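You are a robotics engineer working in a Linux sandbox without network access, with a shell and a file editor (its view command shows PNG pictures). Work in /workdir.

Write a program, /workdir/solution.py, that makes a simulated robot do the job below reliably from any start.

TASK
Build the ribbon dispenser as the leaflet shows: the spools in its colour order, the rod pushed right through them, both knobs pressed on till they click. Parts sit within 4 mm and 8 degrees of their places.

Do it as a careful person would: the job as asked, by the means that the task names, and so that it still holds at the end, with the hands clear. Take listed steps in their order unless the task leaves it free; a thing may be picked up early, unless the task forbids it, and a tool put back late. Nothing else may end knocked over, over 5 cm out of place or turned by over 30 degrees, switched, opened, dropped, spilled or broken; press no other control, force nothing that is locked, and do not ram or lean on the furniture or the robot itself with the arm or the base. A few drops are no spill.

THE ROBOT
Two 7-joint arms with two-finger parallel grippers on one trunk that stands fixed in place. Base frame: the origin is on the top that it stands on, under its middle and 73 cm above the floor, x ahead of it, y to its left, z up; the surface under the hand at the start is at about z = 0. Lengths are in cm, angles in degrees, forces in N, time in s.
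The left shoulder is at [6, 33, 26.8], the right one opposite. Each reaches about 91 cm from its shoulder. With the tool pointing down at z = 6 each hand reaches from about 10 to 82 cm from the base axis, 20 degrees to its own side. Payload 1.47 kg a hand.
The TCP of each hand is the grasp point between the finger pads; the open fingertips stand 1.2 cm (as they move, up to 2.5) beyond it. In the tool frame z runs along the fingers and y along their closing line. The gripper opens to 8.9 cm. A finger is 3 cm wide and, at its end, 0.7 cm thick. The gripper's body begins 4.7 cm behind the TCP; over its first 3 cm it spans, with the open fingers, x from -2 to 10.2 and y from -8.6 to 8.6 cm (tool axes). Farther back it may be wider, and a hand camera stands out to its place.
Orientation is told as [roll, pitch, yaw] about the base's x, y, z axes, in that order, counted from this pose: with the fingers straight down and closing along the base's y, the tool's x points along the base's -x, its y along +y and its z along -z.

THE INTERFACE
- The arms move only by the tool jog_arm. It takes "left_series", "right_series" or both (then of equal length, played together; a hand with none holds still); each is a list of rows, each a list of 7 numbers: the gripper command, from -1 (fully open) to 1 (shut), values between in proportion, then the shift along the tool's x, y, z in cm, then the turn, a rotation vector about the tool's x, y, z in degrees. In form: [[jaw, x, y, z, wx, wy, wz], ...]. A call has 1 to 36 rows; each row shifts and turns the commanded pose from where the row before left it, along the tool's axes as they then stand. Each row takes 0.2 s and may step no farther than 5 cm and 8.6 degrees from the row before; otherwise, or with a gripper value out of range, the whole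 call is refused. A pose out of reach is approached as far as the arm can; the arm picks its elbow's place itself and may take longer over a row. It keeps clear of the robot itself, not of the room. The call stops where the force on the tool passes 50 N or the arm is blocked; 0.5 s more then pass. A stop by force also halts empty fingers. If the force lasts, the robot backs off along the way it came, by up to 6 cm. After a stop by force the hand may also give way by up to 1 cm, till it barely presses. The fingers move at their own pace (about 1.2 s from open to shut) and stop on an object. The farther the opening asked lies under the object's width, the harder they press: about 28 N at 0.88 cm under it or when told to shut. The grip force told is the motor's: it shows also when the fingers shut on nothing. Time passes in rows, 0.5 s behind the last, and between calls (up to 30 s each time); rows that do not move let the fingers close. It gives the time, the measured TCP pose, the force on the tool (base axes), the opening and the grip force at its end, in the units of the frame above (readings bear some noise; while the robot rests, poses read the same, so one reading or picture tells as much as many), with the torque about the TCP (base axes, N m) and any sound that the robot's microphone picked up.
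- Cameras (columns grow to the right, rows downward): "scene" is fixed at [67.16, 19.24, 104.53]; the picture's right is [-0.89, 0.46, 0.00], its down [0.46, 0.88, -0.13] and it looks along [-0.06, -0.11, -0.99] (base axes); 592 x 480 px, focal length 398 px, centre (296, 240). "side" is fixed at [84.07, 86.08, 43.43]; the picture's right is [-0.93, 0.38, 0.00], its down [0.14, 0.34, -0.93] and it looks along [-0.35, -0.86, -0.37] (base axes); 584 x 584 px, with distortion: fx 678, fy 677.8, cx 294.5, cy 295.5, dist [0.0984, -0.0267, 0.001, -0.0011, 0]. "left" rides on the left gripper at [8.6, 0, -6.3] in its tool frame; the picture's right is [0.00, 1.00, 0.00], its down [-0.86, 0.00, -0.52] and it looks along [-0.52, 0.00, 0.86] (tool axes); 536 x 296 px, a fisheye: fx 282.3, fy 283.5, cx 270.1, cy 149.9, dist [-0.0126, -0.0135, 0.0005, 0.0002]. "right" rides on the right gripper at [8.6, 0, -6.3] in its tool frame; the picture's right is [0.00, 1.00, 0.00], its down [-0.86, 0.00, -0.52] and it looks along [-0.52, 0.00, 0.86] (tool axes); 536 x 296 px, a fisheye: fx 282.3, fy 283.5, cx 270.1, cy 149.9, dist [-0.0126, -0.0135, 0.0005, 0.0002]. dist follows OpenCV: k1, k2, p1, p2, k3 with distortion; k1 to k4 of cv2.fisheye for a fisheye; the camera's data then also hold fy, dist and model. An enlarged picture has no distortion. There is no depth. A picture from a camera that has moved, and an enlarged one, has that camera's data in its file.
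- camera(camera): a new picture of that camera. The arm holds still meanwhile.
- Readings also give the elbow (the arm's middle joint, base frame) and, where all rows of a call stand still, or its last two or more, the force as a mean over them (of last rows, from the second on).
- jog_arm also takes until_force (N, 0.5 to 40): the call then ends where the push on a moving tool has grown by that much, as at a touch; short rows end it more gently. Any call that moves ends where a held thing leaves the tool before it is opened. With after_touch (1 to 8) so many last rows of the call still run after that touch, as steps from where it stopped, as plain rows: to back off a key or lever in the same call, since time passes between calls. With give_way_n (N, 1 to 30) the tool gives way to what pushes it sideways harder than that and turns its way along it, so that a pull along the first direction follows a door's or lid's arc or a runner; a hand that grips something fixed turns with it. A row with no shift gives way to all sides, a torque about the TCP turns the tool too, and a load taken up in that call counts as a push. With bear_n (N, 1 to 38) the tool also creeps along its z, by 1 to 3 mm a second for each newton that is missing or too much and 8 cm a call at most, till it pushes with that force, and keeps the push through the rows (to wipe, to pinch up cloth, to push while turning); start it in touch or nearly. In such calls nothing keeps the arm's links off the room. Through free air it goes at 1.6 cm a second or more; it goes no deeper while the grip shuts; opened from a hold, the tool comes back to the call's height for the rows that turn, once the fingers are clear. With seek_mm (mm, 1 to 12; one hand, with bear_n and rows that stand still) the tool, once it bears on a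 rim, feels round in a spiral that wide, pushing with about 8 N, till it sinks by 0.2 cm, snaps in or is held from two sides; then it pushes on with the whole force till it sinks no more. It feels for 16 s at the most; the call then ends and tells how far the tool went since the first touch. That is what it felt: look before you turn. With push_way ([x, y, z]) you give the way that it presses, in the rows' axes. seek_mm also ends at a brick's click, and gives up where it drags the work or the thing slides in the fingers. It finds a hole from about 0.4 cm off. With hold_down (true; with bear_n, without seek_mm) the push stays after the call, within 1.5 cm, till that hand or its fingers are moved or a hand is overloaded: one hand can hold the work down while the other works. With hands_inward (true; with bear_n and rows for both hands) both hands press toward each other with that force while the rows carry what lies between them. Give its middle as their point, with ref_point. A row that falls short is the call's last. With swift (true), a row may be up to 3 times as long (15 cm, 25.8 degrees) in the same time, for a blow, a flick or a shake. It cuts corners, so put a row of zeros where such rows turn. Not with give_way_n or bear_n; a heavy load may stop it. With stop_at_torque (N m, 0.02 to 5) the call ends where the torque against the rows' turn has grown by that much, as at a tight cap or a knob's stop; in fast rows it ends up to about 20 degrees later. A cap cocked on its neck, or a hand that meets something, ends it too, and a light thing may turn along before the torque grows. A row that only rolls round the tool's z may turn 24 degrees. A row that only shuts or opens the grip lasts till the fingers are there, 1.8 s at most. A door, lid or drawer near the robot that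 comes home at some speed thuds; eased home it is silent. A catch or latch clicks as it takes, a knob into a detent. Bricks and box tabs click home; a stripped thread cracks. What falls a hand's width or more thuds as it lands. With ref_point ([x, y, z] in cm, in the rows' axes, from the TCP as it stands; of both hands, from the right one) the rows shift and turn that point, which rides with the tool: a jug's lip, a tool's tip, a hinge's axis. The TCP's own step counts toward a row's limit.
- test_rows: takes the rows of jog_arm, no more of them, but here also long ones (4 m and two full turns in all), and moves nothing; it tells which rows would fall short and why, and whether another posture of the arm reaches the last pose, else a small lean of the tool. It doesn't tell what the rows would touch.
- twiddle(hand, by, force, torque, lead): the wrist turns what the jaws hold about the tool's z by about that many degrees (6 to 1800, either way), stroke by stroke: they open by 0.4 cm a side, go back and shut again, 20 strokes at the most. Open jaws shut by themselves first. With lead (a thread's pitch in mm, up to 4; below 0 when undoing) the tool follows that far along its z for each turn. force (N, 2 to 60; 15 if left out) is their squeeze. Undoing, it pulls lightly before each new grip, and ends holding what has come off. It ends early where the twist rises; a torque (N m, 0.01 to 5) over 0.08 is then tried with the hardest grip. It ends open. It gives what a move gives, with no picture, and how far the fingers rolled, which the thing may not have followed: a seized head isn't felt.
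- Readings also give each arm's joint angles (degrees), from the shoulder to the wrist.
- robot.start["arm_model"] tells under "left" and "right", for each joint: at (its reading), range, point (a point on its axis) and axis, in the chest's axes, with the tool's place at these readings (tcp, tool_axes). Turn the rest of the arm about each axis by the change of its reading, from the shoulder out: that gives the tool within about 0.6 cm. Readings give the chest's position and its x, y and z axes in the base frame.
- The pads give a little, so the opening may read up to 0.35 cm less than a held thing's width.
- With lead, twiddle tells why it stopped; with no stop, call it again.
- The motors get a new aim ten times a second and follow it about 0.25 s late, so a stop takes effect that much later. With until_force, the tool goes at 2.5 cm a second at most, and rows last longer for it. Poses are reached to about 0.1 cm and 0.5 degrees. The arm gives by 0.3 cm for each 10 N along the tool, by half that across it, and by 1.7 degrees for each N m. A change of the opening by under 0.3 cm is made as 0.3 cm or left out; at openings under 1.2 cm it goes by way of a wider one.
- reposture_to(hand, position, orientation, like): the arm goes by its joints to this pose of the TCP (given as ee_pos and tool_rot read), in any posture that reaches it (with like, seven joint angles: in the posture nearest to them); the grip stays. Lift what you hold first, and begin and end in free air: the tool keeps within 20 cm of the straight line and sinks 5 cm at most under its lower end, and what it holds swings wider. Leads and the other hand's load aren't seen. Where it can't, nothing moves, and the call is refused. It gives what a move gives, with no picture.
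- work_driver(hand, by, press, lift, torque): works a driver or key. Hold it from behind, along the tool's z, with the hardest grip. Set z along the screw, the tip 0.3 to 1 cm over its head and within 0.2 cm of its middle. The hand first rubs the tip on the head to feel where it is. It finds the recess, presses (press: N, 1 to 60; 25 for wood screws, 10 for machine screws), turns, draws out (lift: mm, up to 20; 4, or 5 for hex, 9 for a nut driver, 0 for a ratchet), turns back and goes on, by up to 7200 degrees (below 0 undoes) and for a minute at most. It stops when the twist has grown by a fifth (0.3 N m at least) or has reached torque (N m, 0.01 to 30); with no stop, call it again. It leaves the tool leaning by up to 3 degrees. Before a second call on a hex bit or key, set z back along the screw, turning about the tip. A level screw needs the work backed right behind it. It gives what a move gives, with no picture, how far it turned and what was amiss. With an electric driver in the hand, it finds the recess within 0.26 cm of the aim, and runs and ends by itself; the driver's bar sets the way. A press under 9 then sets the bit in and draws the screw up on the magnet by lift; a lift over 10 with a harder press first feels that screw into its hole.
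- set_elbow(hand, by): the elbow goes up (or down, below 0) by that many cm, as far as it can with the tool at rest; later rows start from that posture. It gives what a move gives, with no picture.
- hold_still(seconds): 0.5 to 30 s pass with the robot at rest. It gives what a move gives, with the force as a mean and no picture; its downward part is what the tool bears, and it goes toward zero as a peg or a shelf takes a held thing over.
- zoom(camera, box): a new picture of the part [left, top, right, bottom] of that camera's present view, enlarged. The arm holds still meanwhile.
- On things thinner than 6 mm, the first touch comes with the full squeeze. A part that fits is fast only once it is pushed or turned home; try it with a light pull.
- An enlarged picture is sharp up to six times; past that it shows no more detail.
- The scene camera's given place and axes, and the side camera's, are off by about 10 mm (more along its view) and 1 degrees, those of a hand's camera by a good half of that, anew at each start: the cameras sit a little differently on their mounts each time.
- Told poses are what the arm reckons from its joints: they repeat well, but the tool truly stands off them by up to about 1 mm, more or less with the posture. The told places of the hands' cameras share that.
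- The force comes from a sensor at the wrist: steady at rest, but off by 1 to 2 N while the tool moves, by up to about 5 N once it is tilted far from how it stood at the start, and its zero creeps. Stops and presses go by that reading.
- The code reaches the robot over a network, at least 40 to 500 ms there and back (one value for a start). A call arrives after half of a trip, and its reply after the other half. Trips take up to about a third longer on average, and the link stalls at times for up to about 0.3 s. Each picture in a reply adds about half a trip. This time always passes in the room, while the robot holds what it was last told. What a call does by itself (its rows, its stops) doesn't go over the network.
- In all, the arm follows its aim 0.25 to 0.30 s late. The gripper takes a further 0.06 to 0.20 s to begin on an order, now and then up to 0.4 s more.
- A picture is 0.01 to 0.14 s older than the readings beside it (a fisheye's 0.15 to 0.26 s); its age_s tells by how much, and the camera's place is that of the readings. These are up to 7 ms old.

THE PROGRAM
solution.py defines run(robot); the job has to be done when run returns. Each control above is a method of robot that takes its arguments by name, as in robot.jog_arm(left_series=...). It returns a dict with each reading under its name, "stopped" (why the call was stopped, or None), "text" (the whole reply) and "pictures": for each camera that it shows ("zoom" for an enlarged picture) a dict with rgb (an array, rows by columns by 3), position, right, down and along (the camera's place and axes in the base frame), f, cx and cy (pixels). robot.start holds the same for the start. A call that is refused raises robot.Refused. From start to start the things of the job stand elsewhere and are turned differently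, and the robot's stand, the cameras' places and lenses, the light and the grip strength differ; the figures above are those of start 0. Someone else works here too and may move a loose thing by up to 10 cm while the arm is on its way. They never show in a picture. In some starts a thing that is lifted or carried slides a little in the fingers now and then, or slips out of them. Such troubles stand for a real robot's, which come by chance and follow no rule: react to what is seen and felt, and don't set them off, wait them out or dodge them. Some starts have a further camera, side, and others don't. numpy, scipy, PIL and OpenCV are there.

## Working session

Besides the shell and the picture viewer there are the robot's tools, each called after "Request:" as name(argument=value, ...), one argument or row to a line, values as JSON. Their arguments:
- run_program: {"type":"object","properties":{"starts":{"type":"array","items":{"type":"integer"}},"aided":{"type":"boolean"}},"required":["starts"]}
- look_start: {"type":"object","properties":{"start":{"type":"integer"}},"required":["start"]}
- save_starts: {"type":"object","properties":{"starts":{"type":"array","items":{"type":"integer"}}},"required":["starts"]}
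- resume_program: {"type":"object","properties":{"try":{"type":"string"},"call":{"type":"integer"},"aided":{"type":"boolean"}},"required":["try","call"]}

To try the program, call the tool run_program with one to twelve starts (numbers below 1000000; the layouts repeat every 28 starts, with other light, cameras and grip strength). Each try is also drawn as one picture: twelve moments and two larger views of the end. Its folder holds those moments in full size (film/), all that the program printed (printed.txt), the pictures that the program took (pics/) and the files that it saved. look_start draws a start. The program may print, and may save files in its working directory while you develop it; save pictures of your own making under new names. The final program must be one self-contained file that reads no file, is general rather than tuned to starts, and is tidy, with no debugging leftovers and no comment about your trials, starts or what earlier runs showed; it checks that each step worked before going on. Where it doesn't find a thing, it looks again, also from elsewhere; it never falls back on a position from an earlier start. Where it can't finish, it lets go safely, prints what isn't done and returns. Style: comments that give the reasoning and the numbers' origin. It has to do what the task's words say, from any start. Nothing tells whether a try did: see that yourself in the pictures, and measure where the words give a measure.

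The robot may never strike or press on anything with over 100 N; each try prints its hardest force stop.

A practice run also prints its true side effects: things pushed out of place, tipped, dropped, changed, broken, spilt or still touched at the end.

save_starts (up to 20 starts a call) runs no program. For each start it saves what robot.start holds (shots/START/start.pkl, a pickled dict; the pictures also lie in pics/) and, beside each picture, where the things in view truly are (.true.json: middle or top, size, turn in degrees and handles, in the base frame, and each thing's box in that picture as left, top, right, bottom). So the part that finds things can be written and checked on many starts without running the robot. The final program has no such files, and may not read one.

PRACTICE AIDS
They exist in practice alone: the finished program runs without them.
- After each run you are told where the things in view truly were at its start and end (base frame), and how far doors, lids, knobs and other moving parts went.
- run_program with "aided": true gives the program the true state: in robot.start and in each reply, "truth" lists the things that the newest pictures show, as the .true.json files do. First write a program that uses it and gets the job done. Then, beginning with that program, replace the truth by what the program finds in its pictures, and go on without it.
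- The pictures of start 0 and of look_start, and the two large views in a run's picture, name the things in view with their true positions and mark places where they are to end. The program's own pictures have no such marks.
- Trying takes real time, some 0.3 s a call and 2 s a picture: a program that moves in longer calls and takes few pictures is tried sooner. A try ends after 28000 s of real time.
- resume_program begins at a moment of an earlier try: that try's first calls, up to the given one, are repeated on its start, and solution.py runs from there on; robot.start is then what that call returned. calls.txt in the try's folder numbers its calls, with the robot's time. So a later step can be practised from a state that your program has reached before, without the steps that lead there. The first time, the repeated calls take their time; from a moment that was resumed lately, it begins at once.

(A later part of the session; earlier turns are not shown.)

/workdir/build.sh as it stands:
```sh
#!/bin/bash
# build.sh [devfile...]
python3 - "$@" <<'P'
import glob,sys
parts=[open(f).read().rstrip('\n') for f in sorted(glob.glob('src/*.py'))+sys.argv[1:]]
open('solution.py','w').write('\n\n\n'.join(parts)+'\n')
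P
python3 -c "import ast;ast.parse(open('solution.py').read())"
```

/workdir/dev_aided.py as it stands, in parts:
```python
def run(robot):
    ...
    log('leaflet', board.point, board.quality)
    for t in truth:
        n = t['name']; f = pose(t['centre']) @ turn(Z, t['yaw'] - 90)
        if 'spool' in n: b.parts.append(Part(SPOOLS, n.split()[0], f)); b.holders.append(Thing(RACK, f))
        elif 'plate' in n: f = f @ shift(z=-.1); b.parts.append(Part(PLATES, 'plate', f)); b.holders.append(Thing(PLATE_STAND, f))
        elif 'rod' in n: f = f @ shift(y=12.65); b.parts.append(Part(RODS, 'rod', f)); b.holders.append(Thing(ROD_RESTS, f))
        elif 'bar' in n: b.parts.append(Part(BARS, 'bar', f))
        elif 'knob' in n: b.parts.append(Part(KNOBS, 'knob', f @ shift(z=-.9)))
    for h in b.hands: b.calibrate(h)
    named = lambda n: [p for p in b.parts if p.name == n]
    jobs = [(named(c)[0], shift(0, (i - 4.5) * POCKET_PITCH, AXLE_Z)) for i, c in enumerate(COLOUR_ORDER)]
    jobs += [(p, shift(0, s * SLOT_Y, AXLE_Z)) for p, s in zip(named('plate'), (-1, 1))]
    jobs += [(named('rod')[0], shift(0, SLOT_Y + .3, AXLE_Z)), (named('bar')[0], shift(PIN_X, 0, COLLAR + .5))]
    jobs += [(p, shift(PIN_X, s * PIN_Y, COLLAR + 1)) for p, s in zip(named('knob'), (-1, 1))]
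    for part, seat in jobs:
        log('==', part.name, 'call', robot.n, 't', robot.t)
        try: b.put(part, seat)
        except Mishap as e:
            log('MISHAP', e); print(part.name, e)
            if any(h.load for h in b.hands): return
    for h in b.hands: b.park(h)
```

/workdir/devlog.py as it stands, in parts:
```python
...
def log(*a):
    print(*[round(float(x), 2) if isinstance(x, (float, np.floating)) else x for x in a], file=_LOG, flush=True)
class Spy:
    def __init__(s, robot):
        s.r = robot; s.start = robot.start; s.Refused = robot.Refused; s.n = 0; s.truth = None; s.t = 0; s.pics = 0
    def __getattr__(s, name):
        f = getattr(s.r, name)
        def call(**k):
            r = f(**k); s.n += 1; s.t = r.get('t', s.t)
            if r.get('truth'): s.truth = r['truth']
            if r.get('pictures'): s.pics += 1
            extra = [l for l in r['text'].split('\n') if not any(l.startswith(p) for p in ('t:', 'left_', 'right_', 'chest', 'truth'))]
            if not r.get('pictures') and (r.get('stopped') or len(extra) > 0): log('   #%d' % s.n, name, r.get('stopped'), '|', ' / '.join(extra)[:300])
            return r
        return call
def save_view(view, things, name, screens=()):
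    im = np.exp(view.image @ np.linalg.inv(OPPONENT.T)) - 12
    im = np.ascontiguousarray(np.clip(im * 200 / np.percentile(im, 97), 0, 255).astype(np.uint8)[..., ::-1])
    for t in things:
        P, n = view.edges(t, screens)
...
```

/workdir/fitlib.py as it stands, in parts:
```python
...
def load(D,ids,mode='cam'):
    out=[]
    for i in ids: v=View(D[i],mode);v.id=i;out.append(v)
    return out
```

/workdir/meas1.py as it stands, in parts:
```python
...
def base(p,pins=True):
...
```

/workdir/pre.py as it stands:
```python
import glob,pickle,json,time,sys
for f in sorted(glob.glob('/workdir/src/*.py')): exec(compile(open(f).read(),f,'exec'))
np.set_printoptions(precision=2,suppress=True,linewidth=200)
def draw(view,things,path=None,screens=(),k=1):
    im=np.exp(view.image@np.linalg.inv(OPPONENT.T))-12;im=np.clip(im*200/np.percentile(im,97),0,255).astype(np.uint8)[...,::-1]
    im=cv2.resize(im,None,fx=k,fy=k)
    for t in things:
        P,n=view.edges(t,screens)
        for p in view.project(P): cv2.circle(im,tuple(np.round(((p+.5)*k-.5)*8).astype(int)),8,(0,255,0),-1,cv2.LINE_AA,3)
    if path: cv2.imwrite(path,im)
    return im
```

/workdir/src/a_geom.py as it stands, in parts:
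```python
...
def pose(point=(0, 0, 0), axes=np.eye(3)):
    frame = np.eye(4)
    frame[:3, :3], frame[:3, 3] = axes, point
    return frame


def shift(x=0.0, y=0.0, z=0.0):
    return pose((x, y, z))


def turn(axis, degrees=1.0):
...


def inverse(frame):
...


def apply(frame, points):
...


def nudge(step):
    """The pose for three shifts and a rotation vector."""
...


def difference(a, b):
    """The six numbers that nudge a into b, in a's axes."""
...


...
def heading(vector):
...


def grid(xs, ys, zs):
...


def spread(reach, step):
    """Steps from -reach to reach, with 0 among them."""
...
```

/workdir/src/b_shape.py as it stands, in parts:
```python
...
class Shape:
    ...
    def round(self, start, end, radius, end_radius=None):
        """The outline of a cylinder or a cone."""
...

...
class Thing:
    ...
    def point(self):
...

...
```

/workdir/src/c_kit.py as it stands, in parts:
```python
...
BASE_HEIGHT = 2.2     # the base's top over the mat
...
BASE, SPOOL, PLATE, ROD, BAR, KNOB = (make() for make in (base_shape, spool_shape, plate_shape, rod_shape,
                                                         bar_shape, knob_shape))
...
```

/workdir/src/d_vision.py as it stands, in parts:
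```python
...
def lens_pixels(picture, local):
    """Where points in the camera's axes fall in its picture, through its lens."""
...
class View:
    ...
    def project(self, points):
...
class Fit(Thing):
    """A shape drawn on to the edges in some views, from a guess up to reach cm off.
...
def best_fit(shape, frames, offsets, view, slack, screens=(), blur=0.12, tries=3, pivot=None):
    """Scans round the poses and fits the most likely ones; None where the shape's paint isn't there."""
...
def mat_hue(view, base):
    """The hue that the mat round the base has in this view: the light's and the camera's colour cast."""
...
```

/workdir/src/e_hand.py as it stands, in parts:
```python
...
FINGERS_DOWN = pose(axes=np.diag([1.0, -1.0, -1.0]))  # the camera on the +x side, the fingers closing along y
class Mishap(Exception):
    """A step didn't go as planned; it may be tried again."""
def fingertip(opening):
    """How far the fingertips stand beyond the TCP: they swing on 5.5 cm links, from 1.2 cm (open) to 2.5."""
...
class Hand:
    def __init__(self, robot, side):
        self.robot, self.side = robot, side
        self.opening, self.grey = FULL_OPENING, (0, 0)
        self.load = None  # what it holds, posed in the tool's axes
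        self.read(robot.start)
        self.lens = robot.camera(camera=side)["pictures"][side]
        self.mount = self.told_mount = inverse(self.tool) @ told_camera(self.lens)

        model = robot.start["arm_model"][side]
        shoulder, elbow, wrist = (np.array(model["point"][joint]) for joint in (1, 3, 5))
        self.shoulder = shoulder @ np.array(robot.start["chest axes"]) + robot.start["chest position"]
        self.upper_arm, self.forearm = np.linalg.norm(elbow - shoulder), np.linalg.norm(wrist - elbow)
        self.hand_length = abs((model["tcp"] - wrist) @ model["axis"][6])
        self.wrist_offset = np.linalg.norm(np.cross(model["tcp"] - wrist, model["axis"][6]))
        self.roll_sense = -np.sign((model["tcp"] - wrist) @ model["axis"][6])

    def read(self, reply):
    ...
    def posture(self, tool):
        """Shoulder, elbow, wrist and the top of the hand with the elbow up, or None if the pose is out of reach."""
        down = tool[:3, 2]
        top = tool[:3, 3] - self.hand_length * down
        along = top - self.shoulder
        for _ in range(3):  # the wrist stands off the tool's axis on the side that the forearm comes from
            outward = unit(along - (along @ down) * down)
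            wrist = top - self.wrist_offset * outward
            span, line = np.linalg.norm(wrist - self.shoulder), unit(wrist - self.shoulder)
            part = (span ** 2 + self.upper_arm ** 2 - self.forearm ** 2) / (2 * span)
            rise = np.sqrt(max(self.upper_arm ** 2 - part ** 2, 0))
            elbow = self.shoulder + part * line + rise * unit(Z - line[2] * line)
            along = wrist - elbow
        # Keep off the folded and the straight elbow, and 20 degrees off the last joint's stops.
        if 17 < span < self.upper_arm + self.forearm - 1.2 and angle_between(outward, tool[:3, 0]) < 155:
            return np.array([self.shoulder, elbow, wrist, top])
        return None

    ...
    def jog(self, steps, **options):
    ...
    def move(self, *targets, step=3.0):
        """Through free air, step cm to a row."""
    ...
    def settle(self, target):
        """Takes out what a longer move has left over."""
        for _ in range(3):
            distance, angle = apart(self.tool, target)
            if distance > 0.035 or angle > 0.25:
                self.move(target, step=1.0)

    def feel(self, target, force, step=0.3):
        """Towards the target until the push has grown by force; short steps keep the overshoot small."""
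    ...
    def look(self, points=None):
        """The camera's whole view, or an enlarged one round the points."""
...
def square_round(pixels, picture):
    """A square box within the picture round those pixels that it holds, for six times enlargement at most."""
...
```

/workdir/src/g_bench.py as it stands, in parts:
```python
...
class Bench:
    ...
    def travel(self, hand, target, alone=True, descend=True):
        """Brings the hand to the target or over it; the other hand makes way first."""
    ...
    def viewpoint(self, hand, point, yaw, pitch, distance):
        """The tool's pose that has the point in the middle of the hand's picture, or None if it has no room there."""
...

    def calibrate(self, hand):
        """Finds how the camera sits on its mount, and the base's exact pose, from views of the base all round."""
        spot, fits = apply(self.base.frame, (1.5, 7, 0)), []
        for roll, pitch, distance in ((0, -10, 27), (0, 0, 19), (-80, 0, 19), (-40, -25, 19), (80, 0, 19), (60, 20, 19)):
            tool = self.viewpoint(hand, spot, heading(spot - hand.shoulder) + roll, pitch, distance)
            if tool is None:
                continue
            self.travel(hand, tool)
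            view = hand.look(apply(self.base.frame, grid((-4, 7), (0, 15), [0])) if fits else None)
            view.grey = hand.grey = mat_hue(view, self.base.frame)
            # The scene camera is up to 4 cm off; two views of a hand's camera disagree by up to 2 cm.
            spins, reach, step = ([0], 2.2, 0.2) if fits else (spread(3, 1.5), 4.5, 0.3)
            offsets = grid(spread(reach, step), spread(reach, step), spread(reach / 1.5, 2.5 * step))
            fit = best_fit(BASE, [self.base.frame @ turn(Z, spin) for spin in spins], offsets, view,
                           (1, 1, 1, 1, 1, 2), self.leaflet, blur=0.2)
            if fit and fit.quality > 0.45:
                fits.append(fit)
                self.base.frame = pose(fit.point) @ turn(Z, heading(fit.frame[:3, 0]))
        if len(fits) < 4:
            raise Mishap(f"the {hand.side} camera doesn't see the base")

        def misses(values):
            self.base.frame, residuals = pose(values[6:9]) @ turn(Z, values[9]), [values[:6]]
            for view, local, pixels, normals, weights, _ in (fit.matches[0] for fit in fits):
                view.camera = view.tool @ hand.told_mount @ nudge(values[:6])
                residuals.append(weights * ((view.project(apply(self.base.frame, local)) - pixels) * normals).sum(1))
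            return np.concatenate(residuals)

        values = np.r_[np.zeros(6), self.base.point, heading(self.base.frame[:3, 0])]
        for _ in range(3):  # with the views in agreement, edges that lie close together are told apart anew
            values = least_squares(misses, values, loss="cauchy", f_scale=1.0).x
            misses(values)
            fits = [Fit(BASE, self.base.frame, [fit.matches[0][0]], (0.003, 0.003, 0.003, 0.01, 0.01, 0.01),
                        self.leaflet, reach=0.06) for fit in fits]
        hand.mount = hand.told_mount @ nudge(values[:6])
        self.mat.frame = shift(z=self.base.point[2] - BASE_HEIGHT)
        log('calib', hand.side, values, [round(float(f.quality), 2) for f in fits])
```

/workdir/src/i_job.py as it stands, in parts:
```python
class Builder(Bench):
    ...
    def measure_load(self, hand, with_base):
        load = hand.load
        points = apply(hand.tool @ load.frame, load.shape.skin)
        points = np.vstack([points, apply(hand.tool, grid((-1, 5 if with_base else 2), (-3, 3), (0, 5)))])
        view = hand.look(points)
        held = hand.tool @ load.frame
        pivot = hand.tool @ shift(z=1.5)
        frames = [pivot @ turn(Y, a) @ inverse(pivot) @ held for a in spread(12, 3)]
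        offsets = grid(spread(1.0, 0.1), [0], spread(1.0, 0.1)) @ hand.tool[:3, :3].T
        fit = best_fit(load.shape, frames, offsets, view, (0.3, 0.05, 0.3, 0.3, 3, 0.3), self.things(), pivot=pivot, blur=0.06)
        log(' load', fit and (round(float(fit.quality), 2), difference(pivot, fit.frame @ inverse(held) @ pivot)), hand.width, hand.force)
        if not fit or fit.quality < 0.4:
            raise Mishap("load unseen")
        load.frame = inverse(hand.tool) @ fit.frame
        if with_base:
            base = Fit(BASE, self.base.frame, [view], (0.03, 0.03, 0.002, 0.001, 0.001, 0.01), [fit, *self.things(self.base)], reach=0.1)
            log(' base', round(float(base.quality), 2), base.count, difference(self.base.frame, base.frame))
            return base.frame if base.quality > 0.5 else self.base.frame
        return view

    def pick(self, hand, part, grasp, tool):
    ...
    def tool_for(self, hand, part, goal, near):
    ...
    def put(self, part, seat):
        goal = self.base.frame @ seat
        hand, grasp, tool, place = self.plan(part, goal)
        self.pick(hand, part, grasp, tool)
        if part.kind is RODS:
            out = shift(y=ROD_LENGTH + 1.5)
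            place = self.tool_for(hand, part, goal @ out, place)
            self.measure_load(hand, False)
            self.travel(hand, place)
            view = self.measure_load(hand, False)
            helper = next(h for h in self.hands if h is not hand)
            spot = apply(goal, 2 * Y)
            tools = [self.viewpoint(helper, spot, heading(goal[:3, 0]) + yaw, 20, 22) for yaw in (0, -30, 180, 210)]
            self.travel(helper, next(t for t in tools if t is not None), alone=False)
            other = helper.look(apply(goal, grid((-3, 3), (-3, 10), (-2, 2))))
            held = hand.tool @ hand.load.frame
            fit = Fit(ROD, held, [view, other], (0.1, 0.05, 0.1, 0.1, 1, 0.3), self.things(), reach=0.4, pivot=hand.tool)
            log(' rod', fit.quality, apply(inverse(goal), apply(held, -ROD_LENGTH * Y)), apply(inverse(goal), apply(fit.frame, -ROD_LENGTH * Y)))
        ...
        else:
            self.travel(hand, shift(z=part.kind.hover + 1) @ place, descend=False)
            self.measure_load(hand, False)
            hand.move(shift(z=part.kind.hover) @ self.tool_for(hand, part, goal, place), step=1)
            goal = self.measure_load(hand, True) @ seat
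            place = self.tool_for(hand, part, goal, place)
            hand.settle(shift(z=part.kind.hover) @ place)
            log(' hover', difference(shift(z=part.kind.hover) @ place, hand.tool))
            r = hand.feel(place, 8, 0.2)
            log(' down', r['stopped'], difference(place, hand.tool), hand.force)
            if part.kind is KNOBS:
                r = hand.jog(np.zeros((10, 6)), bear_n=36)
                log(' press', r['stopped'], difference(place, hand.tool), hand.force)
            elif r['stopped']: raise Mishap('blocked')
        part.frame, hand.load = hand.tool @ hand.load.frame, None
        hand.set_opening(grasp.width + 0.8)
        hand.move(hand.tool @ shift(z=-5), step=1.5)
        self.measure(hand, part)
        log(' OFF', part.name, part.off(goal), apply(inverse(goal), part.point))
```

View /workdir/runs/010_start2/film.png

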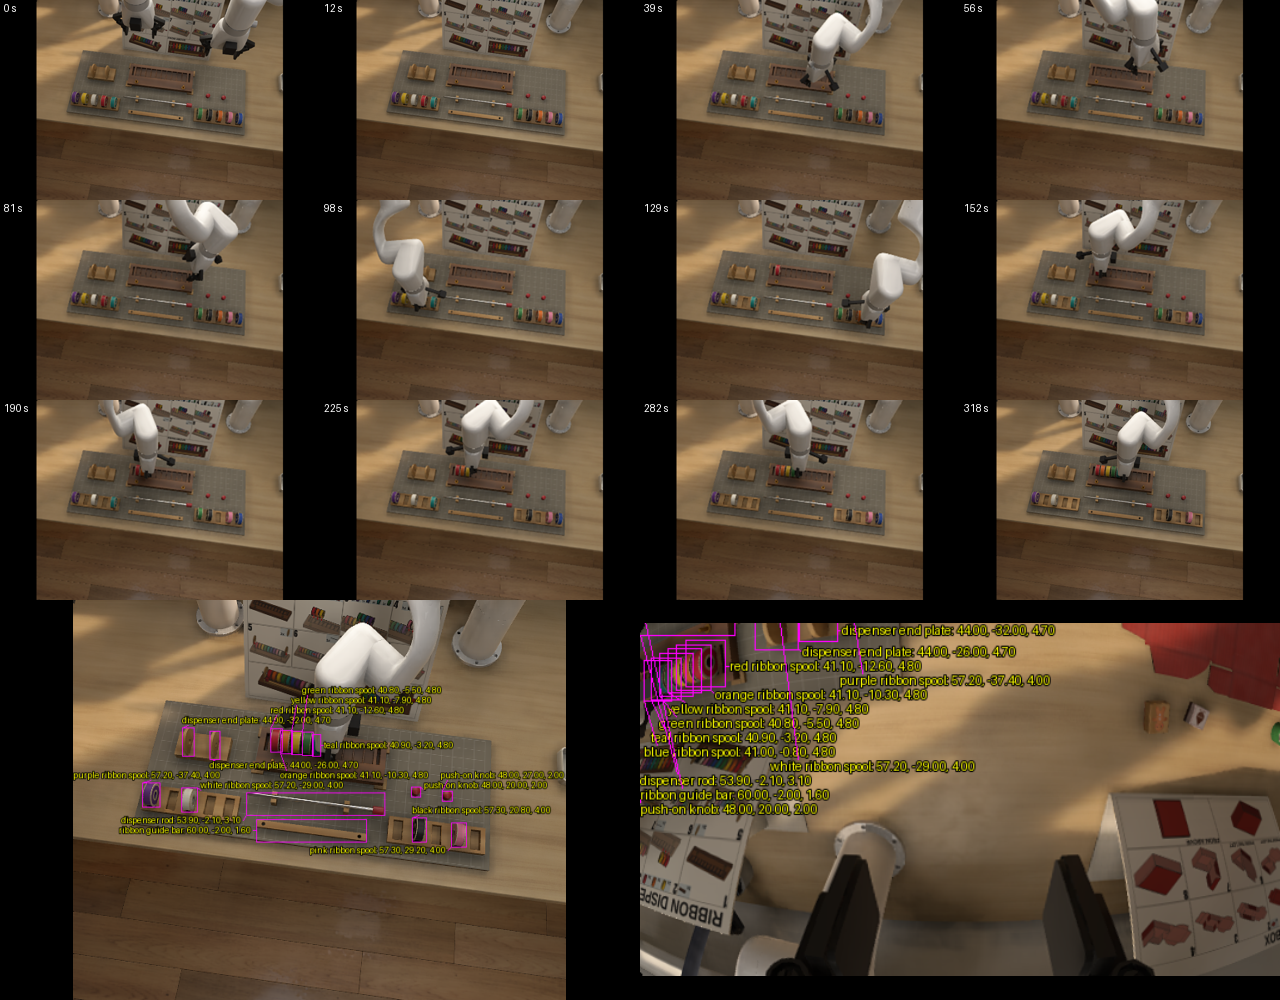

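```bash
cd /workdir && grep -v "joints allow.*\]$" runs/010_start2/log.txt | cut -c1-300 | tail -12; tail -3 runs/010_start2/log.txt | cut -c1-400; head -5 runs/010_start2/calls.txt | cut -c1-300; python3 - <<'E'
import json,glob,pickle,numpy as np
for s in sorted(int(p.split('/')[1]) for p in glob.glob('shots/*')):
    T=json.load(open(f'shots/{s}/pics/000_scene.true.json'))['things']; c=json.load(open(f'shots/{s}/pics/000_scene.json'))
    st=pickle.load(open(f'shots/{s}/start.pkl','rb')); p=st['pictures']['scene']
    b=np.array([t['box'] for t in T]); h,w=p['rgb'].shape[:2]
    d=np.linalg.norm(np.array(p['position'])-T[0]['centre'])
    print(s,len(T),'margin',min(b[:,0].min(),b[:,1].min(),w-b[:,2].max(),h-b[:,3].max()),np.round(p['position']),round(p['along'][2],2),'px/cm',round(p['f']/d,1),(w,h),p.get('model'),'side' in st['pictures'])
E
```

```text
== blue call 164 t 281.7
plan blue left 3.41 (array([ 0., -0.,  0.]), np.float64(-90.89453531883481)) (array([ 0., -0.,  0.]), np.float64(-46.53939464622857)) 20114 4
measure blue (0.84, array([57.28, 33.31,  4.31]), array([-0.02, -0.09,  0.31, -0.  , -0.  ,  0.34]))
 at None [-0.   -0.   -0.   -0.1  -0.1  -0.06] [-0.1  0.3  0. ]
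 grip 4.96 [0.  0.  0.5]
 load (0.86, array([-0.01, -0.04,  0.02,  0.  ,  0.06, -0.17])) 4.96 [ 0.   0.3 -0.2]
 load (0.76, array([-0.02, -0.  ,  0.01,  0.  , -0.18, -0.06])) 4.96 [-0.2  0.6 -0.2]
 base 0.42 124 [-0.01  0.01  0.    0.    0.    0.  ]
 hover [ 0.03  0.05 -0.01  0.2   0.28 -0.38]
   #183 jog_arm stopped in row 9 (left hand): the force on the tool changed by as much as was asked; the commanded pose now lies on the row's line, as far along as the tool got | left joints allow a turn about the tool's z of: [170.0, -260.0] / stopped in row 9 (left hand): the force on the tool cha
 down stopped in row 9 (left hand): the force on the tool changed by as much as was asked; the commanded pose now lies on the row's line, as far along as the tool got [ 0.    0.   -0.23  0.1   0.18  0.22] [-0.4  0.4  0.6]
MISHAP blocked
   #183 jog_arm stopped in row 9 (left hand): the force on the tool changed by as much as was asked; the commanded pose now lies on the row's line, as far along as the tool got | left joints allow a turn about the tool's z of: [170.0, -260.0] / stopped in row 9 (left hand): the force on the tool changed by as much as was asked; the commanded pose now lies on the row's line, as far along as the too
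 down stopped in row 9 (left hand): the force on the tool changed by as much as was asked; the commanded pose now lies on the row's line, as far along as the tool got [ 0.    0.   -0.23  0.1   0.18  0.22] [-0.4  0.4  0.6]
MISHAP blocked
1 0.1 s camera
2 0.4 s camera
3 6.2 s jog_arm
4 12.1 s jog_arm
5 12.3 s camera
0 16 margin 105 [ 67.  19. 105.] -0.99 px/cm 3.6 (592, 480) None True
1 16 margin 76 [ 59. -10. 103.] -0.99 px/cm 3.9 (592, 480) None True
2 16 margin 83 [85.  2. 99.] -0.95 px/cm 5.2 (592, 480) None True
3 16 margin 121 [ 63.   2. 106.] -0.99 px/cm 3.4 (592, 480) None True
4 16 margin 45 [ 76. -29.  97.] -0.93 px/cm 5.1 (592, 480) None True
5 16 margin 42 [ 42.  -4. 102.] -0.96 px/cm 5.0 (592, 480) None True
6 16 margin 83 [ 74.   0. 103.] -0.98 px/cm 5.2 (592, 480) None True
7 16 margin 69 [ 75. -21. 100.] -0.96 px/cm 5.2 (592, 480) None True
8 16 margin 111 [ 79.  13. 100.] -0.97 px/cm 3.9 (592, 480) None True
9 16 margin 89 [ 85.  32. 130.] -0.94 px/cm 4.2 (592, 480) None True
10 16 margin 113 [ 80.  -8. 100.] -0.98 px/cm 5.0 (592, 480) None True
11 16 margin 78 [ 76. -15. 103.] -0.96 px/cm 4.8 (592, 480) None True
12 16 margin 88 [ 88. -12.  98.] -0.91 px/cm 4.7 (592, 480) None True
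13 16 margin 102 [ 71.  15. 103.] -0.98 px/cm 3.6 (592, 480) None True
14 16 margin 77 [ 78. -16. 101.] -0.95 px/cm 4.8 (592, 480) None True
15 16 margin 114 [ 68.  14. 102.] -0.96 px/cm 3.4 (592, 480) None True
16 16 margin 112 [ 88.  -6. 134.] -0.95 px/cm 4.7 (592, 480) None True
17 16 margin 47 [ 64. -45. 111.] -0.95 px/cm 3.9 (592, 480) None True
18 16 margin 116 [ 70.   7. 104.] -0.99 px/cm 3.8 (592, 480) None True
19 16 margin 118 [101.  12. 131.] -0.93 px/cm 4.5 (592, 480) None True
20 16 margin 116 [ 77.  11. 100.] -0.97 px/cm 3.9 (592, 480) None True
21 16 margin 103 [ 80.  15. 100.] -0.96 px/cm 3.8 (592, 480) None True
22 16 margin 73 [ 71.  -4. 102.] -0.97 px/cm 4.6 (592, 480) None True
23 16 margin 75 [ 69. -14. 102.] -0.98 px/cm 4.7 (592, 480) None True
24 16 margin 105 [ 64.   1. 103.] -1.0 px/cm 4.8 (592, 480) None True
25 16 margin 60 [ 72. -24. 100.] -0.95 px/cm 4.9 (592, 480) None True
26 16 margin 116 [ 74.  23. 137.] -0.96 px/cm 4.4 (592, 480) None True
27 16 margin 114 [84. -0. 98.] -0.95 px/cm 4.4 (592, 480) None True
31 16 margin 56 [ 83. -13. 104.] -0.97 px/cm 4.8 (592, 480) None True
38 16 margin 76 [ 92. -13.  97.] -0.94 px/cm 4.5 (592, 480) None True
45 16 margin 53 [ 48. -26. 116.] -1.0 px/cm 3.6 (592, 480) None True
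54 16 margin 123 [ 72.   6. 105.] -0.98 px/cm 4.1 (592, 480) None True
59 16 margin 98 [ 73.  -7. 106.] -0.99 px/cm 4.7 (592, 480) None True
66 16 margin 86 [ 92.  15. 130.] -0.93 px/cm 4.8 (592, 480) None True
73 16 margin 68 [ 52. -14. 115.] -0.99 px/cm 4.1 (592, 480) None True
101 16 margin 69 [ 29. -18. 116.] -0.99 px/cm 3.7 (592, 480) None True
```

```bash
cd /workdir && python3 - <<'E'
import re
s=open('src/g_bench.py').read()
a=s.index("    def calibrate(self, hand):")
s=s[:a]+'''    def calibrate(self, hand):
        """Finds how the camera sits on its mount, and the base's exact pose, from views of the base all round."""
        fits = []
        for y, roll, pitch, distance in ((6, 0, -10, 27), (8, 0, 0, 19), (8, -80, 0, 19), (-6, -40, -20, 19),
                                         (-6, 70, 0, 19), (8, 60, 20, 19)):
            spot = apply(self.base.frame, (1.5, y, 0))
            tool = self.viewpoint(hand, spot, heading(spot - hand.shoulder) + roll, pitch, distance)
            if tool is None:
                continue
            self.travel(hand, tool)
            view = hand.look(apply(self.base.frame, grid((-4, 7), (y - 7, y + 7), [0])) if fits else None)
            view.grey = hand.grey = mat_hue(view, self.base.frame)
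            # The scene camera is up to 4 cm off; two views of a hand's camera disagree by up to 2 cm.
            spins, reach, step = ([0], 2.2, 0.2) if fits else (spread(3, 1.5), 4.5, 0.3)
            offsets = grid(spread(reach, step), spread(reach, step), spread(reach / 1.5, 2.5 * step))
            fit = best_fit(BASE, [self.base.frame @ turn(Z, spin) for spin in spins], offsets, view,
                           (1, 1, 1, 1, 1, 2), self.leaflet, blur=0.2)
            log(' view', fit and (round(float(fit.quality), 2), difference(pose(), fit.frame)))
            if fit and fit.quality > 0.45:
                fits.append(fit)
                self.base.frame = pose(fit.point) @ turn(Z, heading(fit.frame[:3, 0]))
        if len(fits) < 4:
            raise Mishap(f"the {hand.side} camera doesn't see the base")
        height = self.touch(hand, apply(self.base.frame, (4.0, 3.0, 0)))  # pictures tell it to 3 mm only

        def misses(values):
            self.base.frame, residuals = shift(*values[6:8], height) @ turn(Z, values[8]), [values[:6]]
            for view, local, pixels, normals, weights, _ in (fit.matches[0] for fit in fits):
                view.camera = view.tool @ hand.told_mount @ nudge(values[:6])
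                residuals.append(weights * ((view.project(apply(self.base.frame, local)) - pixels) * normals).sum(1))
            return np.concatenate(residuals)

        values = np.r_[np.zeros(6), self.base.point[:2], heading(self.base.frame[:3, 0])]
        for _ in range(3):  # with the views in agreement, edges that lie close together are told apart anew
            values = least_squares(misses, values, loss="soft_l1", f_scale=1.0).x
            misses(values)
            fits = [Fit(BASE, self.base.frame, [fit.matches[0][0]], (0.003, 0.003, 0.003, 0.01, 0.01, 0.01),
                        self.leaflet, reach=0.06) for fit in fits]
        hand.mount, hand.base = hand.told_mount @ nudge(values[:6]), self.base.frame
        self.mat.frame = shift(z=height - BASE_HEIGHT)
        log('calib', hand.side, values, height, [round(float(f.quality), 2) for f in fits])

    def touch(self, hand, spot):
        """The height of the surface near the spot, as the fingertips feel it."""
        hand.opening = 1.8
        tool = pose(spot + fingertip(hand.opening) * Z) @ turn(Z, heading(spot - hand.shoulder)) @ FINGERS_DOWN
        self.travel(hand, shift(z=2) @ tool)
        if not hand.feel(shift(z=-2) @ tool, 4, step=0.15)["stopped"]:
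            raise Mishap(f"the {hand.side} hand doesn't feel the base")
        log(' touch', hand.tool[:3, 3], hand.force, hand.width)
        hand.jog(np.zeros((8, 6)), bear_n=4)
        log(' touch', hand.tool[:3, 3], hand.force, hand.width)
        height = hand.tool[2, 3] - fingertip(hand.width)
        hand.move(shift(z=4) @ tool)
        return height
'''
open('src/g_bench.py','w').write(s)
s=open('src/e_hand.py').read()
s=s.replace("distance > 0.035 or angle > 0.25","distance > 0.07 or angle > 0.45").replace("for _ in range(3):\n            distance","for _ in range(2):\n            distance")
s=s.replace("        self.load = None  # what it holds, posed in the tool's axes\n","        self.load = None  # what it holds, posed in the tool's axes\n        self.base = None  # the base's pose as this arm reckons it: the two differ by a mm or so\n")
open('src/e_hand.py','w').write(s)
s=open('src/i_job.py').read()
s=s.replace("Fit(BASE, self.base.frame, [view]","Fit(BASE, hand.base, [view]").replace("difference(self.base.frame, base.frame)","difference(hand.base, base.frame)").replace("else self.base.frame","else hand.base")
s=s.replace("        self.pick(hand, part, grasp, tool)\n","        self.pick(hand, part, grasp, tool)\n        goal = hand.base @ seat\n")
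s=s.replace("""            self.measure_load(hand, False)
            hand.move(shift(z=part.kind.hover) @ self.tool_for(hand, part, goal, place), step=1)
""","""            hand.feel(shift(z=part.kind.hover) @ self.tool_for(hand, part, goal, place), 5, step=0.5)
""")
s=s.replace("r = hand.feel(place, 8, 0.2)","r = hand.feel(shift(z=-0.4) @ place, 4, 0.2)")
s=s.replace("elif r['stopped']: raise","elif hand.tool[2, 3] > place[2, 3] + 0.3: raise")
open('src/i_job.py','w').write(s)
s=open('devlog.py').read()
a=s.index("        def call(**k):"); b=s.index("        return call")
s=s[:a]+'''        def call(**k):
            t0 = time.time(); r = f(**k); s.n += 1; s.t = r.get('t', s.t)
            s.wall[name] = s.wall.get(name, 0) + time.time() - t0
            if r.get('truth'): s.truth = r['truth']
            if r.get('pictures'): s.pics += 1
            else:
                pickle.dump((s.n, name, k, {a: b for a, b in r.items() if a not in ('pictures', 'truth')}), s.f); s.f.flush()
                extra = [l for l in r['text'].split('\\n') if l.strip() and not any(l.startswith(p) for p in ('t:', 'left_', 'right_', 'chest', 'truth', 'left joints allow', 'right joints allow')) and 'changed by as much' not in l]
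                if extra: log('   #%d' % s.n, name, ' / '.join(extra)[:300])
            return r
'''+s[b:]
s=s.replace("s.pics = 0","s.pics = 0; s.wall = {}; s.f = open('calls.pkl', 'wb'); s.t0 = time.time()")
open('devlog.py','w').write(s)
s=open('dev_aided.py').read()
s=s.replace("'t', robot.t)","'t', robot.t, 'wall', time.time() - robot.t0, {k: round(v) for k, v in robot.wall.items()}, robot.pics)")
s=s.replace("    for h in b.hands: b.calibrate(h)\n","""    for y in (-29, 0, 29):
        px = lens_pixels(p, apply(inverse(v.camera) @ b.base.frame, grid((-3, 22), (y - 15, y + 15), [0])))
        robot.zoom(camera='scene', box=square_round(px, p))
    px = lens_pixels(p, apply(inverse(v.camera) @ board.frame, grid([0], (-1, 21), (-15, -5))))
    robot.zoom(camera='scene', box=square_round(px, p))
    for h in b.hands: b.calibrate(h)
""")
open('dev_aided.py','w').write(s)
E
./build.sh devlog.py dev_aided.py
```

```text
(no output)
```

Request:
run_program(
  starts=[2,4],
  aided=true,
)

```text
start 2: the program ran to its end; ended at 548 s after 287 calls; force stops 0; side effects: rb end1 is still touched; picture: runs/011_start2/film.png
truly, at the start (base frame, cm): dispenser end plate middle [44.0, -32.0, 4.7], turned 90.0 degrees; dispenser end plate middle [44.0, -26.0, 4.7], turned 90.0 degrees; red ribbon spool middle [57.2, -24.8, 4.0], turned 90.0 degrees; orange ribbon spool middle [57.3, 25.0, 4.0], turned 90.0 degrees; yellow ribbon spool middle [57.2, -33.2, 4.0], turned 90.0 degrees; green ribbon spool middle [57.3, 16.6, 4.0], turned 90.0 degrees; teal ribbon spool middle [57.2, -20.6, 4.0], turned 90.0 degrees; blue ribbon spool middle [57.3, 33.4, 4.0], turned 90.0 degrees; purple ribbon spool middle [57.2, -37.4, 4.0], turned 90.0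 degrees; pink ribbon spool middle [57.3, 29.2, 4.0], turned 90.0 degrees; white ribbon spool middle [57.2, -29.0, 4.0], turned 90.0 degrees; black ribbon spool middle [57.3, 20.8, 4.0], turned 90.0 degrees; dispenser rod middle [53.9, -2.1, 3.1], turned 90.0 degrees; ribbon guide bar middle [60.0, -2.0, 1.6], turned 90.0 degrees; push-on knob middle [48.0, 20.0, 2.0], turned 90.0 degrees; push-on knob middle [48.0, 27.0, 2.0], turned 90.0 degrees
truly, at the end (base frame, cm): dispenser end plate middle [41.0, -14.8, 4.9], turned 90.0 degrees; dispenser end plate middle [41.1, 10.8, 6.4], turned 90.0 degrees; red ribbon spool middle [41.0, -12.6, 4.8], turned 90.0 degrees; orange ribbon spool middle [41.0, -10.3, 4.8], turned 90.0 degrees; yellow ribbon spool middle [41.1, -7.9, 4.8], turned 90.0 degrees; green ribbon spool middle [40.9, -5.5, 4.8], turned 90.0 degrees; teal ribbon spool middle [41.1, -3.1, 4.8], turned 90.0 degrees; blue ribbon spool middle [41.1, -0.9, 4.8], turned 90.0 degrees; purple ribbon spool middle [40.9, 1.6, 4.8], turned 89.0 degrees; pink ribbon spool middle [40.9, 4.0, 4.8], turned 90.0 degrees; white ribbon spool middle [40.9, 6.2, 4.8], turned 90.0 degrees; black ribbon spool middle [40.8, 8.6, 4.8], turned 90.0 degrees; dispenser rod middle [53.9, -2.1, 3.1], turned 90.0 degrees; ribbon guide bar middle [60.0, -2.0, 1.6], turned 90.0 degrees; push-on knob middle [48.0, 20.0, 2.0], turned 90.0 degrees; push-on knob middle [48.0, 27.0, 2.0], turned 90.0 degrees
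plate blocked

start 4: the program ran to its end; ended at 519 s after 262 calls; force stops 0; side effects: rb end0 is still touched; picture: runs/011_start4/film.png
truly, at the start (base frame, cm): dispenser end plate middle [44.0, -32.0, 4.7], turned 90.0 degrees; dispenser end plate middle [44.0, -26.0, 4.7], turned 90.0 degrees; red ribbon spool middle [57.2, -24.8, 4.0], turned 90.0 degrees; orange ribbon spool middle [57.3, 25.0, 4.0], turned 90.0 degrees; yellow ribbon spool middle [57.2, -33.2, 4.0], turned 90.0 degrees; green ribbon spool middle [57.3, 16.6, 4.0], turned 90.0 degrees; teal ribbon spool middle [57.2, -20.6, 4.0], turned 90.0 degrees; blue ribbon spool middle [57.3, 33.4, 4.0], turned 90.0 degrees; purple ribbon spool middle [57.2, -37.4, 4.0], turned 90.0 degrees; pink ribbon spool middle [57.3, 29.2, 4.0], turned 90.0 degrees; white ribbon spool middle [57.2, -29.0, 4.0], turned 90.0 degrees; black ribbon spool middle [57.3, 20.8, 4.0], turned 90.0 degrees; dispenser rod middle [53.9, -2.1, 3.1], turned 90.0 degrees; ribbon guide bar middle [60.0, -2.0, 1.6], turned 90.0 degrees; push-on knob middle [48.0, 20.0, 2.0], turned 90.0 degrees; push-on knob middle [48.0, 27.0, 2.0], turned 90.0 degrees
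truly, at the end (base frame, cm): dispenser end plate middle [41.1, -14.7, 6.4], turned 90.0 degrees; dispenser end plate middle [44.0, -26.0, 4.7], turned 90.0 degrees; red ribbon spool middle [41.0, -12.6, 4.8], turned 90.0 degrees; orange ribbon spool middle [41.0, -10.3, 4.8], turned 90.0 degrees; yellow ribbon spool middle [41.1, -8.0, 4.8], turned 90.0 degrees; green ribbon spool middle [41.1, -5.5, 4.8], turned 90.0 degrees; teal ribbon spool middle [40.8, -3.2, 4.8], turned 90.0 degrees; blue ribbon spool middle [41.0, -0.8, 4.8], turned 90.0 degrees; purple ribbon spool middle [41.0, 1.5, 4.8], turned 90.0 degrees; pink ribbon spool middle [41.0, 3.9, 4.8], turned 90.0 degrees; white ribbon spool middle [40.9, 6.2, 4.8], turned 90.0 degrees; black ribbon spool middle [40.9, 8.6, 4.8], turned 90.0 degrees; dispenser rod middle [53.9, -2.1, 3.1], turned 90.0 degrees; ribbon guide bar middle [60.0, -2.0, 1.6], turned 90.0 degrees; push-on knob middle [48.0, 20.0, 2.0], turned 90.0 degrees; push-on knob middle [48.0, 27.0, 2.0], turned 90.0 degrees
plate blocked
```

```bash
cd /workdir && ls runs | tail -3
```

```text
010_start2
011_start2
011_start4
```

```bash
cd /workdir && head -32 runs/011_start2/log.txt | cut -c1-200; echo ...; sed 's/stopped in row.*tool got/STOP/' runs/011_start2/log.txt | tail -22 | cut -c1-200;  sed 's/stopped in row.*tool got/STOP/' runs/011_start4/log.txt | grep -E "calib|touch" ; sed 's/stopped in row.*tool got/STOP/' runs/011_start4/log.txt | tail -11 | cut -c1-200
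```

```text
leaflet [23.36 -1.83 11.5 ] 0.85
 view (0.78, array([41.12, -1.35,  3.15,  0.18,  0.32, -0.01]))
 view (0.81, array([41.07, -1.4 ,  3.14,  0.37,  0.27, -0.03]))
 view (0.83, array([41.59, -1.99,  3.16,  0.38, -0.34, -0.07]))
 view (0.61, array([41.6 , -1.81,  2.85,  0.23, -0.22, -0.02]))
 view (0.7, array([40.4 , -1.74,  2.83, -0.92, -0.15,  0.24]))
 view (0.79, array([40.49, -1.64,  3.37, -0.05,  0.44, -0.09]))
 touch [44.52  1.27  5.84] [-0.3 -0.1  0.1] 1.83
 touch [44.53  1.25  5.82] [-1.2  0.8  2.6] 1.83
calib left [ 0.46 -0.04 -0.25  0.48  0.25 -0.09 41.02 -2.03  0.13] 3.32 [0.76, 0.8, 0.83, 0.77, 0.83, 0.81]
 view (0.71, array([41.45, -1.6 ,  3.43, -1.07,  0.01, -0.06]))
 view (0.61, array([41.49, -1.45,  3.85,  0.07,  0.51, -0.03]))
 view (0.84, array([41.51, -2.43,  3.94, -0.04,  0.24,  0.08]))
 view (0.68, array([41.41, -2.2 ,  3.75, -0.91, -0.36, -0.07]))
 view (0.84, array([40.92, -1.35,  3.93,  0.08, -0.15,  0.05]))
 view (0.75, array([40.91, -1.21,  3.58,  0.56,  0.1 ,  0.16]))
 touch [44.88  1.75  5.79] [-0.3 -0.1  1.4] 1.77
 touch [44.9   1.77  5.78] [-1.5 -1.1  4.5] 1.77
calib right [ 0.    0.08  0.9  -0.41 -0.28  0.05 41.02 -2.   -0.07] 3.28 [0.75, 0.8, 0.84, 0.83, 0.84, 0.77]
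== red call 55 t 104.8 wall 111.21 {'camera': 4, 'jog_arm': 79, 'zoom': 11, 'hold_still': 11} 19
plan red right 2.99 (array([ 0., -0.,  0.]), np.float64(80.46866048623463)) (array([ 0., -0.,  0.]), np.float64(59.25055390701533)) 22556 2
measure red (0.87, array([ 57.24, -24.77,   3.97]), array([ 0.04,  0.03, -0.03, -0.25, -0.  , -0.15]))
 at None [ 0.02 -0.01  0.01 -0.3  -0.15 -0.15] [0.  0.  0.1]
 grip 4.96 [-0.2  0.   0.3]
 load (0.9, array([ 0.02,  0.01,  0.02, -0.  , -0.24, -0.03])) 4.96 [-0.1  0.1 -0.2]
 base 0.74 243 [ 0.    0.07 -0.    0.    0.    0.  ]
 hover [ 0.03  0.05 -0.03 -0.1   0.21 -0.25]
 down stopped in row 11 (right hand): the force on the tool changed by as much as was asked; the commanded pose now lies on the row's line, as far along as the tool got [0.01 0.   0.01 0.2  0.11 0.05]
measure red (0.84, array([ 41.02, -12.53,   4.8 ]), array([ 0.01,  0.01,  0.03, -0.31,  0.  ,  0.06]))
 OFF red (np.float64(0.03062027432506143), np.float64(0.2068750426776276)) [0.01 0.03 0.02]
== orange call 74 t 134.5 wall 151.64 {'camera': 4, 'jog_arm': 113, 'zoom': 13, 'hold_still': 14} 22
plan orange left 3.38 (array([ 0., -0.,  0.]), np.float64(-81.57651115839067)) (array([ 0., -0.,  0.]), np.float64(-39.32710684466633)) 20116 4
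...
 OFF black (np.float64(0.200289045264048), np.float64(0.1508492631848032)) [-0.17 -0.09  0.07]
== plate call 251 t 481.1 wall 672.78 {'camera': 4, 'jog_arm': 564, 'zoom': 38, 'hold_still': 46} 49
plan plate right 2.54 (array([ 0., -0.,  0.]), np.float64(88.49181139836435)) (array([ 0., -0.,  0.]), np.float64(62.47036204651391)) 52 2
measure plate (0.75, array([ 43.99, -31.97,   4.53]), array([-0.01,  0.03, -0.07, -0.09,  0.  , -0.06]))
 at None [-0.03 -0.    0.04  0.2  -0.21  0.25] [ 0.2 -0.2  0.1]
 grip 5.6 [ 0.5 -0.3  0.6]
 load (0.77, array([-0.01,  0.01, -0.01,  0.  ,  0.59,  0.01])) 5.6 [ 0.1 -0.1  0. ]
 base 0.71 51 [ 0.02  0.01 -0.    0.    0.    0.  ]
 hover [-0.06 -0.01  0.01  0.2   0.31 -0.  ]
 down STOP [ 0.02 -0.04  0.07  0.2  -0.19 -0.  ] [ 0.2 -0.2  0.7]
measure plate (0.77, array([ 40.97, -14.77,   4.72]), array([-0.01,  0.  ,  0.01, -0.  , -0.01, -0.06]))
 OFF plate (np.float64(0.08123461148748326), np.float64(0.2842267499822475)) [-0.05  0.02 -0.06]
== plate call 271 t 517.4 wall 736.26 {'camera': 4, 'jog_arm': 620, 'zoom': 40, 'hold_still': 49} 52
plan plate right 10.37 (array([-35.,  -0.,   0.]), np.float64(-102.16812468613328)) (array([-35.  ,   0.04,   0.  ]), np.float64(-142.147134812345)) 64 34
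measure plate (0.64, array([ 44.  , -26.07,   4.58]), array([-0.  , -0.07, -0.02,  0.22, -0.  , -0.08]))
 at None [-0.09 -0.05  0.02  0.03  0.32  0.09] [0.5 0.  0.2]
 grip 5.6 [0.5 0.  0.6]
 load (0.71, array([-0.  ,  0.  ,  0.01,  0.  , -0.37,  0.02])) 5.6 [ 0.3 -0.2  0. ]
 base 0.68 122 [-0. -0. -0. -0.  0. -0.]
 hover [-0.03  0.05  0.01 -0.42  0.21  0.2 ]
 down STOP [ 0.87 -0.06 -1.13 -0.03  0.21 -0.21] [ 0.3 -0.8  0.4]
MISHAP blocked
 touch [45.88  0.85  5.91] [0.2 0.  0.1] 1.81
 touch [45.86  0.87  5.9 ] [-0.7  0.7  2.7] 1.81
calib left [ 0.04  0.16 -0.61  0.6   0.52  0.65 41.08 -2.05 -0.12] 3.4 [0.77, 0.82, 0.82, 0.83, 0.85, 0.84]
 touch [45.07  1.22  5.85] [ 0.1 -0.1  0.1] 1.85
 touch [45.09  1.23  5.84] [-1.5 -1.6  4.5] 1.85
calib right [ 0.01  0.55 -0.3  -0.28 -0.23 -0.45 41.06 -2.01 -0.02] 3.34 [0.76, 0.84, 0.83, 0.85, 0.87, 0.85]
 OFF black (np.float64(0.1889429970791619), np.float64(0.35004433037741)) [-0.18  0.04 -0.03]
== plate call 245 t 486.6 wall 688.58 {'camera': 4, 'jog_arm': 579, 'zoom': 38, 'hold_still': 46} 49
plan plate right 2.54 (array([ 0., -0.,  0.]), np.float64(88.47595345996638)) (array([ 0., -0.,  0.]), np.float64(62.55162613134854)) 52 2
measure plate (0.83, array([ 43.98, -32.01,   4.62]), array([-0.02, -0.01,  0.02,  0.05, -0.04, -0.03]))
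 at None [-0.05 -0.    0.04  0.04 -0.05  0.07] [ 0.4 -0.4 -0.1]
 grip 5.61 [0.3 0.  0.5]
 load (0.84, array([-0.05, -0.01,  0.01, -0.02,  0.23,  0.02])) 5.61 [-0.1 -0.2  0. ]
 base 0.78 51 [-0.01 -0.   -0.    0.    0.   -0.  ]
 hover [ 0.09  0.04  0.01 -0.15  0.37  0.43]
 down STOP [-0.    0.01 -1.45 -0.15  0.27 -0.07] [ 0.2 -0.4  0.3]
MISHAP blocked
```

```bash
cd /workdir && cat > an1.py <<'E'
exec(open('pre.py').read())
f=open(sys.argv[1]+'/calls.pkl','rb');C=[]
while 1:
    try:C.append(pickle.load(f))
    except EOFError:break
def tool(r,s): return pose(r[s+'_ee_pos'],Rotation.from_euler('xyz',r[s+'_tool_rot'],degrees=True).as_matrix()@np.diag([-1,1,-1]))
prev=None;cmd={}
for n,name,k,r in C:
    if name=='jog_arm' and prev and int(sys.argv[2])<=n<=int(sys.argv[3]):
        s='left' if 'left_series' in k else 'right'
        t=tool(prev,s);t0=t;c=cmd.get(s,t)
        for row in k[s+'_series']: t=t@nudge(np.array(row[1:]));c=c@nudge(np.array(row[1:]))
        cmd[s]=tool(r,s) if r['stopped'] else c
        print(n,s,len(k[s+'_series']),'move',(t-t0)[:3,3],'err',difference(t,tool(r,s)),'vs cmd',difference(c,tool(r,s)),'STOP' if r['stopped'] else '',round(r['t']-prev['t'],1))
    prev=r
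E
python3 an1.py runs/011_start4 225 262
```

```text
226 right 22 move [ -7.19 -55.61  26.75] err [-0.09  0.17  0.27  0.42 -0.29  0.05] vs cmd [-0.09  0.17  0.27  0.42 -0.29  0.05]  6.0
227 right 1 move [0.18 0.15 0.26] err [ 0.03  0.04  0.03 -0.2   0.1   0.  ] vs cmd [-0.07  0.21  0.3   0.22 -0.19  0.05]  0.9
228 left 21 move [ 23.35 -28.01 -27.31] err [-0.07  0.04  0.03 -0.1  -0.1   0.2 ] vs cmd [-0.07  0.04  0.03 -0.1  -0.1   0.2 ]  5.3
231 left 1 move [-0.03  0.01 -1.52] err [ 0.03 -0.05 -0.04  0.04 -0.    0.09] vs cmd [-0.03 -0.01 -0.06 -0.06 -0.1   0.29]  1.3
232 left 8 move [-0.04  0.03 -3.54] err [ 0.05 -0.   -0.01 -0.    0.03 -0.34] vs cmd [ 0.02 -0.01 -0.07 -0.06 -0.07 -0.05]  2.4
233 left 3 move [0. 0. 0.] err [-0.01 -0.    0.01  0.    0.    0.  ] vs cmd [ 0.01 -0.01 -0.06 -0.06 -0.07 -0.05]  2.0
234 left 5 move [0.  0.  2.5] err [-0.02  0.03 -0.05 -0.1  -0.    0.  ] vs cmd [-0.01  0.02 -0.11 -0.16 -0.07 -0.05]  1.7
235 left 14 move [-16.17 -12.11   4.85] err [-0.    0.01  0.01  0.1   0.    0.18] vs cmd [ 0.01  0.01 -0.13 -0.06 -0.07  0.13]  3.9
236 left 10 move [ 0.04 -0.08 -4.93] err [ 0.02  0.    0.05  0.   -0.13 -0.18] vs cmd [ 0.02  0.02 -0.07 -0.06 -0.2  -0.05]  2.8
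239 left 1 move [-0.04 -0.01  0.07] err [ 0.03  0.01 -0.06 -0.05  0.45 -0.17] vs cmd [ 0.03  0.01 -0.11 -0.01  0.25 -0.22]  1.5
240 left 1 move [ 0.    0.03 -0.06] err [ 0.01 -0.01 -0.03  0.   -0.24  0.32] vs cmd [ 0.04 -0.   -0.14 -0.01  0.01  0.1 ]  1.0
241 left 11 move [-0.02  0.01 -2.03] err [-0.   -0.01 -0.33  0.   -0.24 -0.18] vs cmd [ 0.04 -0.01 -0.47 -0.01 -0.23 -0.07] STOP 3.0
242 left 3 move [0. 0. 0.] err [0. 0. 0. 0. 0. 0.] vs cmd [0. 0. 0. 0. 0. 0.]  1.9
243 left 4 move [ 0.   -0.01  5.  ] err [-0.02  0.02  0.02 -0.    0.   -0.  ] vs cmd [-0.02  0.02  0.02 -0.    0.   -0.  ]  1.6
246 left 19 move [-7.   40.04 26.8 ] err [ 0.1  -0.16  0.07 -0.49 -0.02 -0.1 ] vs cmd [ 0.08 -0.2   0.1  -0.49 -0.02 -0.1 ]  5.0
247 right 21 move [  9.98  17.05 -27.36] err [ 0.05 -0.07  0.03  0.1   0.1  -0.  ] vs cmd [-0.02 -0.26  0.21  0.29  0.32  0.05]  5.4
250 right 1 move [ 0.09 -0.09 -1.58] err [-0.02  0.03  0.04  0.09  0.08 -0.1 ] vs cmd [-0.05 -0.23  0.21  0.28  0.3   0.05]  1.5
251 right 7 move [-0.03  0.03 -3.46] err [ 0.01  0.08 -0.06  0.04 -0.05  0.07] vs cmd [-0.02 -0.16  0.15  0.31  0.25  0.12]  2.1
252 right 1 move [-0.08 -0.01 -0.06] err [-0.06 -0.01  0.05  0.04 -0.05  0.07] vs cmd [-0.08 -0.17  0.2   0.35  0.21  0.19]  1.0
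253 right 1 move [0.01 0.06 0.05] err [-0.05 -0.    0.04  0.04 -0.05  0.07] vs cmd [-0.12 -0.17  0.23  0.38  0.16  0.26]  0.9
254 right 3 move [0. 0. 0.] err [ 0.02 -0.01 -0.13  0.    0.    0.  ] vs cmd [-0.1  -0.18  0.1   0.38  0.16  0.26]  2.0
255 right 5 move [0.  0.  2.5] err [ 0.03  0.02  0.06 -0.1   0.1  -0.2 ] vs cmd [-0.08 -0.15  0.16  0.28  0.26  0.06]  1.7
256 right 12 move [-2.93 17.2   5.69] err [-0.01 -0.04 -0.03 -0.1   0.1  -0.02] vs cmd [-0.11 -0.14  0.04  0.18  0.36  0.04]  3.3
257 right 12 move [ 0.03 -0.02 -5.94] err [ 0.01 -0.02 -0.06 -0.14  0.15 -0.09] vs cmd [-0.07 -0.18 -0.01  0.05  0.51 -0.05]  3.2
260 right 1 move [ 0.02  0.05 -0.06] err [-0.07 -0.01  0.04  0.12 -0.39 -0.13] vs cmd [-0.14 -0.19  0.02  0.17  0.11 -0.19]  1.5
261 right 1 move [0.01 0.07 0.04] err [ 0.09  0.04  0.01 -0.15  0.37  0.43] vs cmd [-0.05 -0.16  0.02  0.02  0.48  0.24]  0.9
262 right 12 move [-0.04 -0.09 -2.39] err [-0.    0.01 -1.85 -0.15  0.27 -0.07] vs cmd [-0.05 -0.15 -1.82 -0.14  0.76  0.17] STOP 1.8
```

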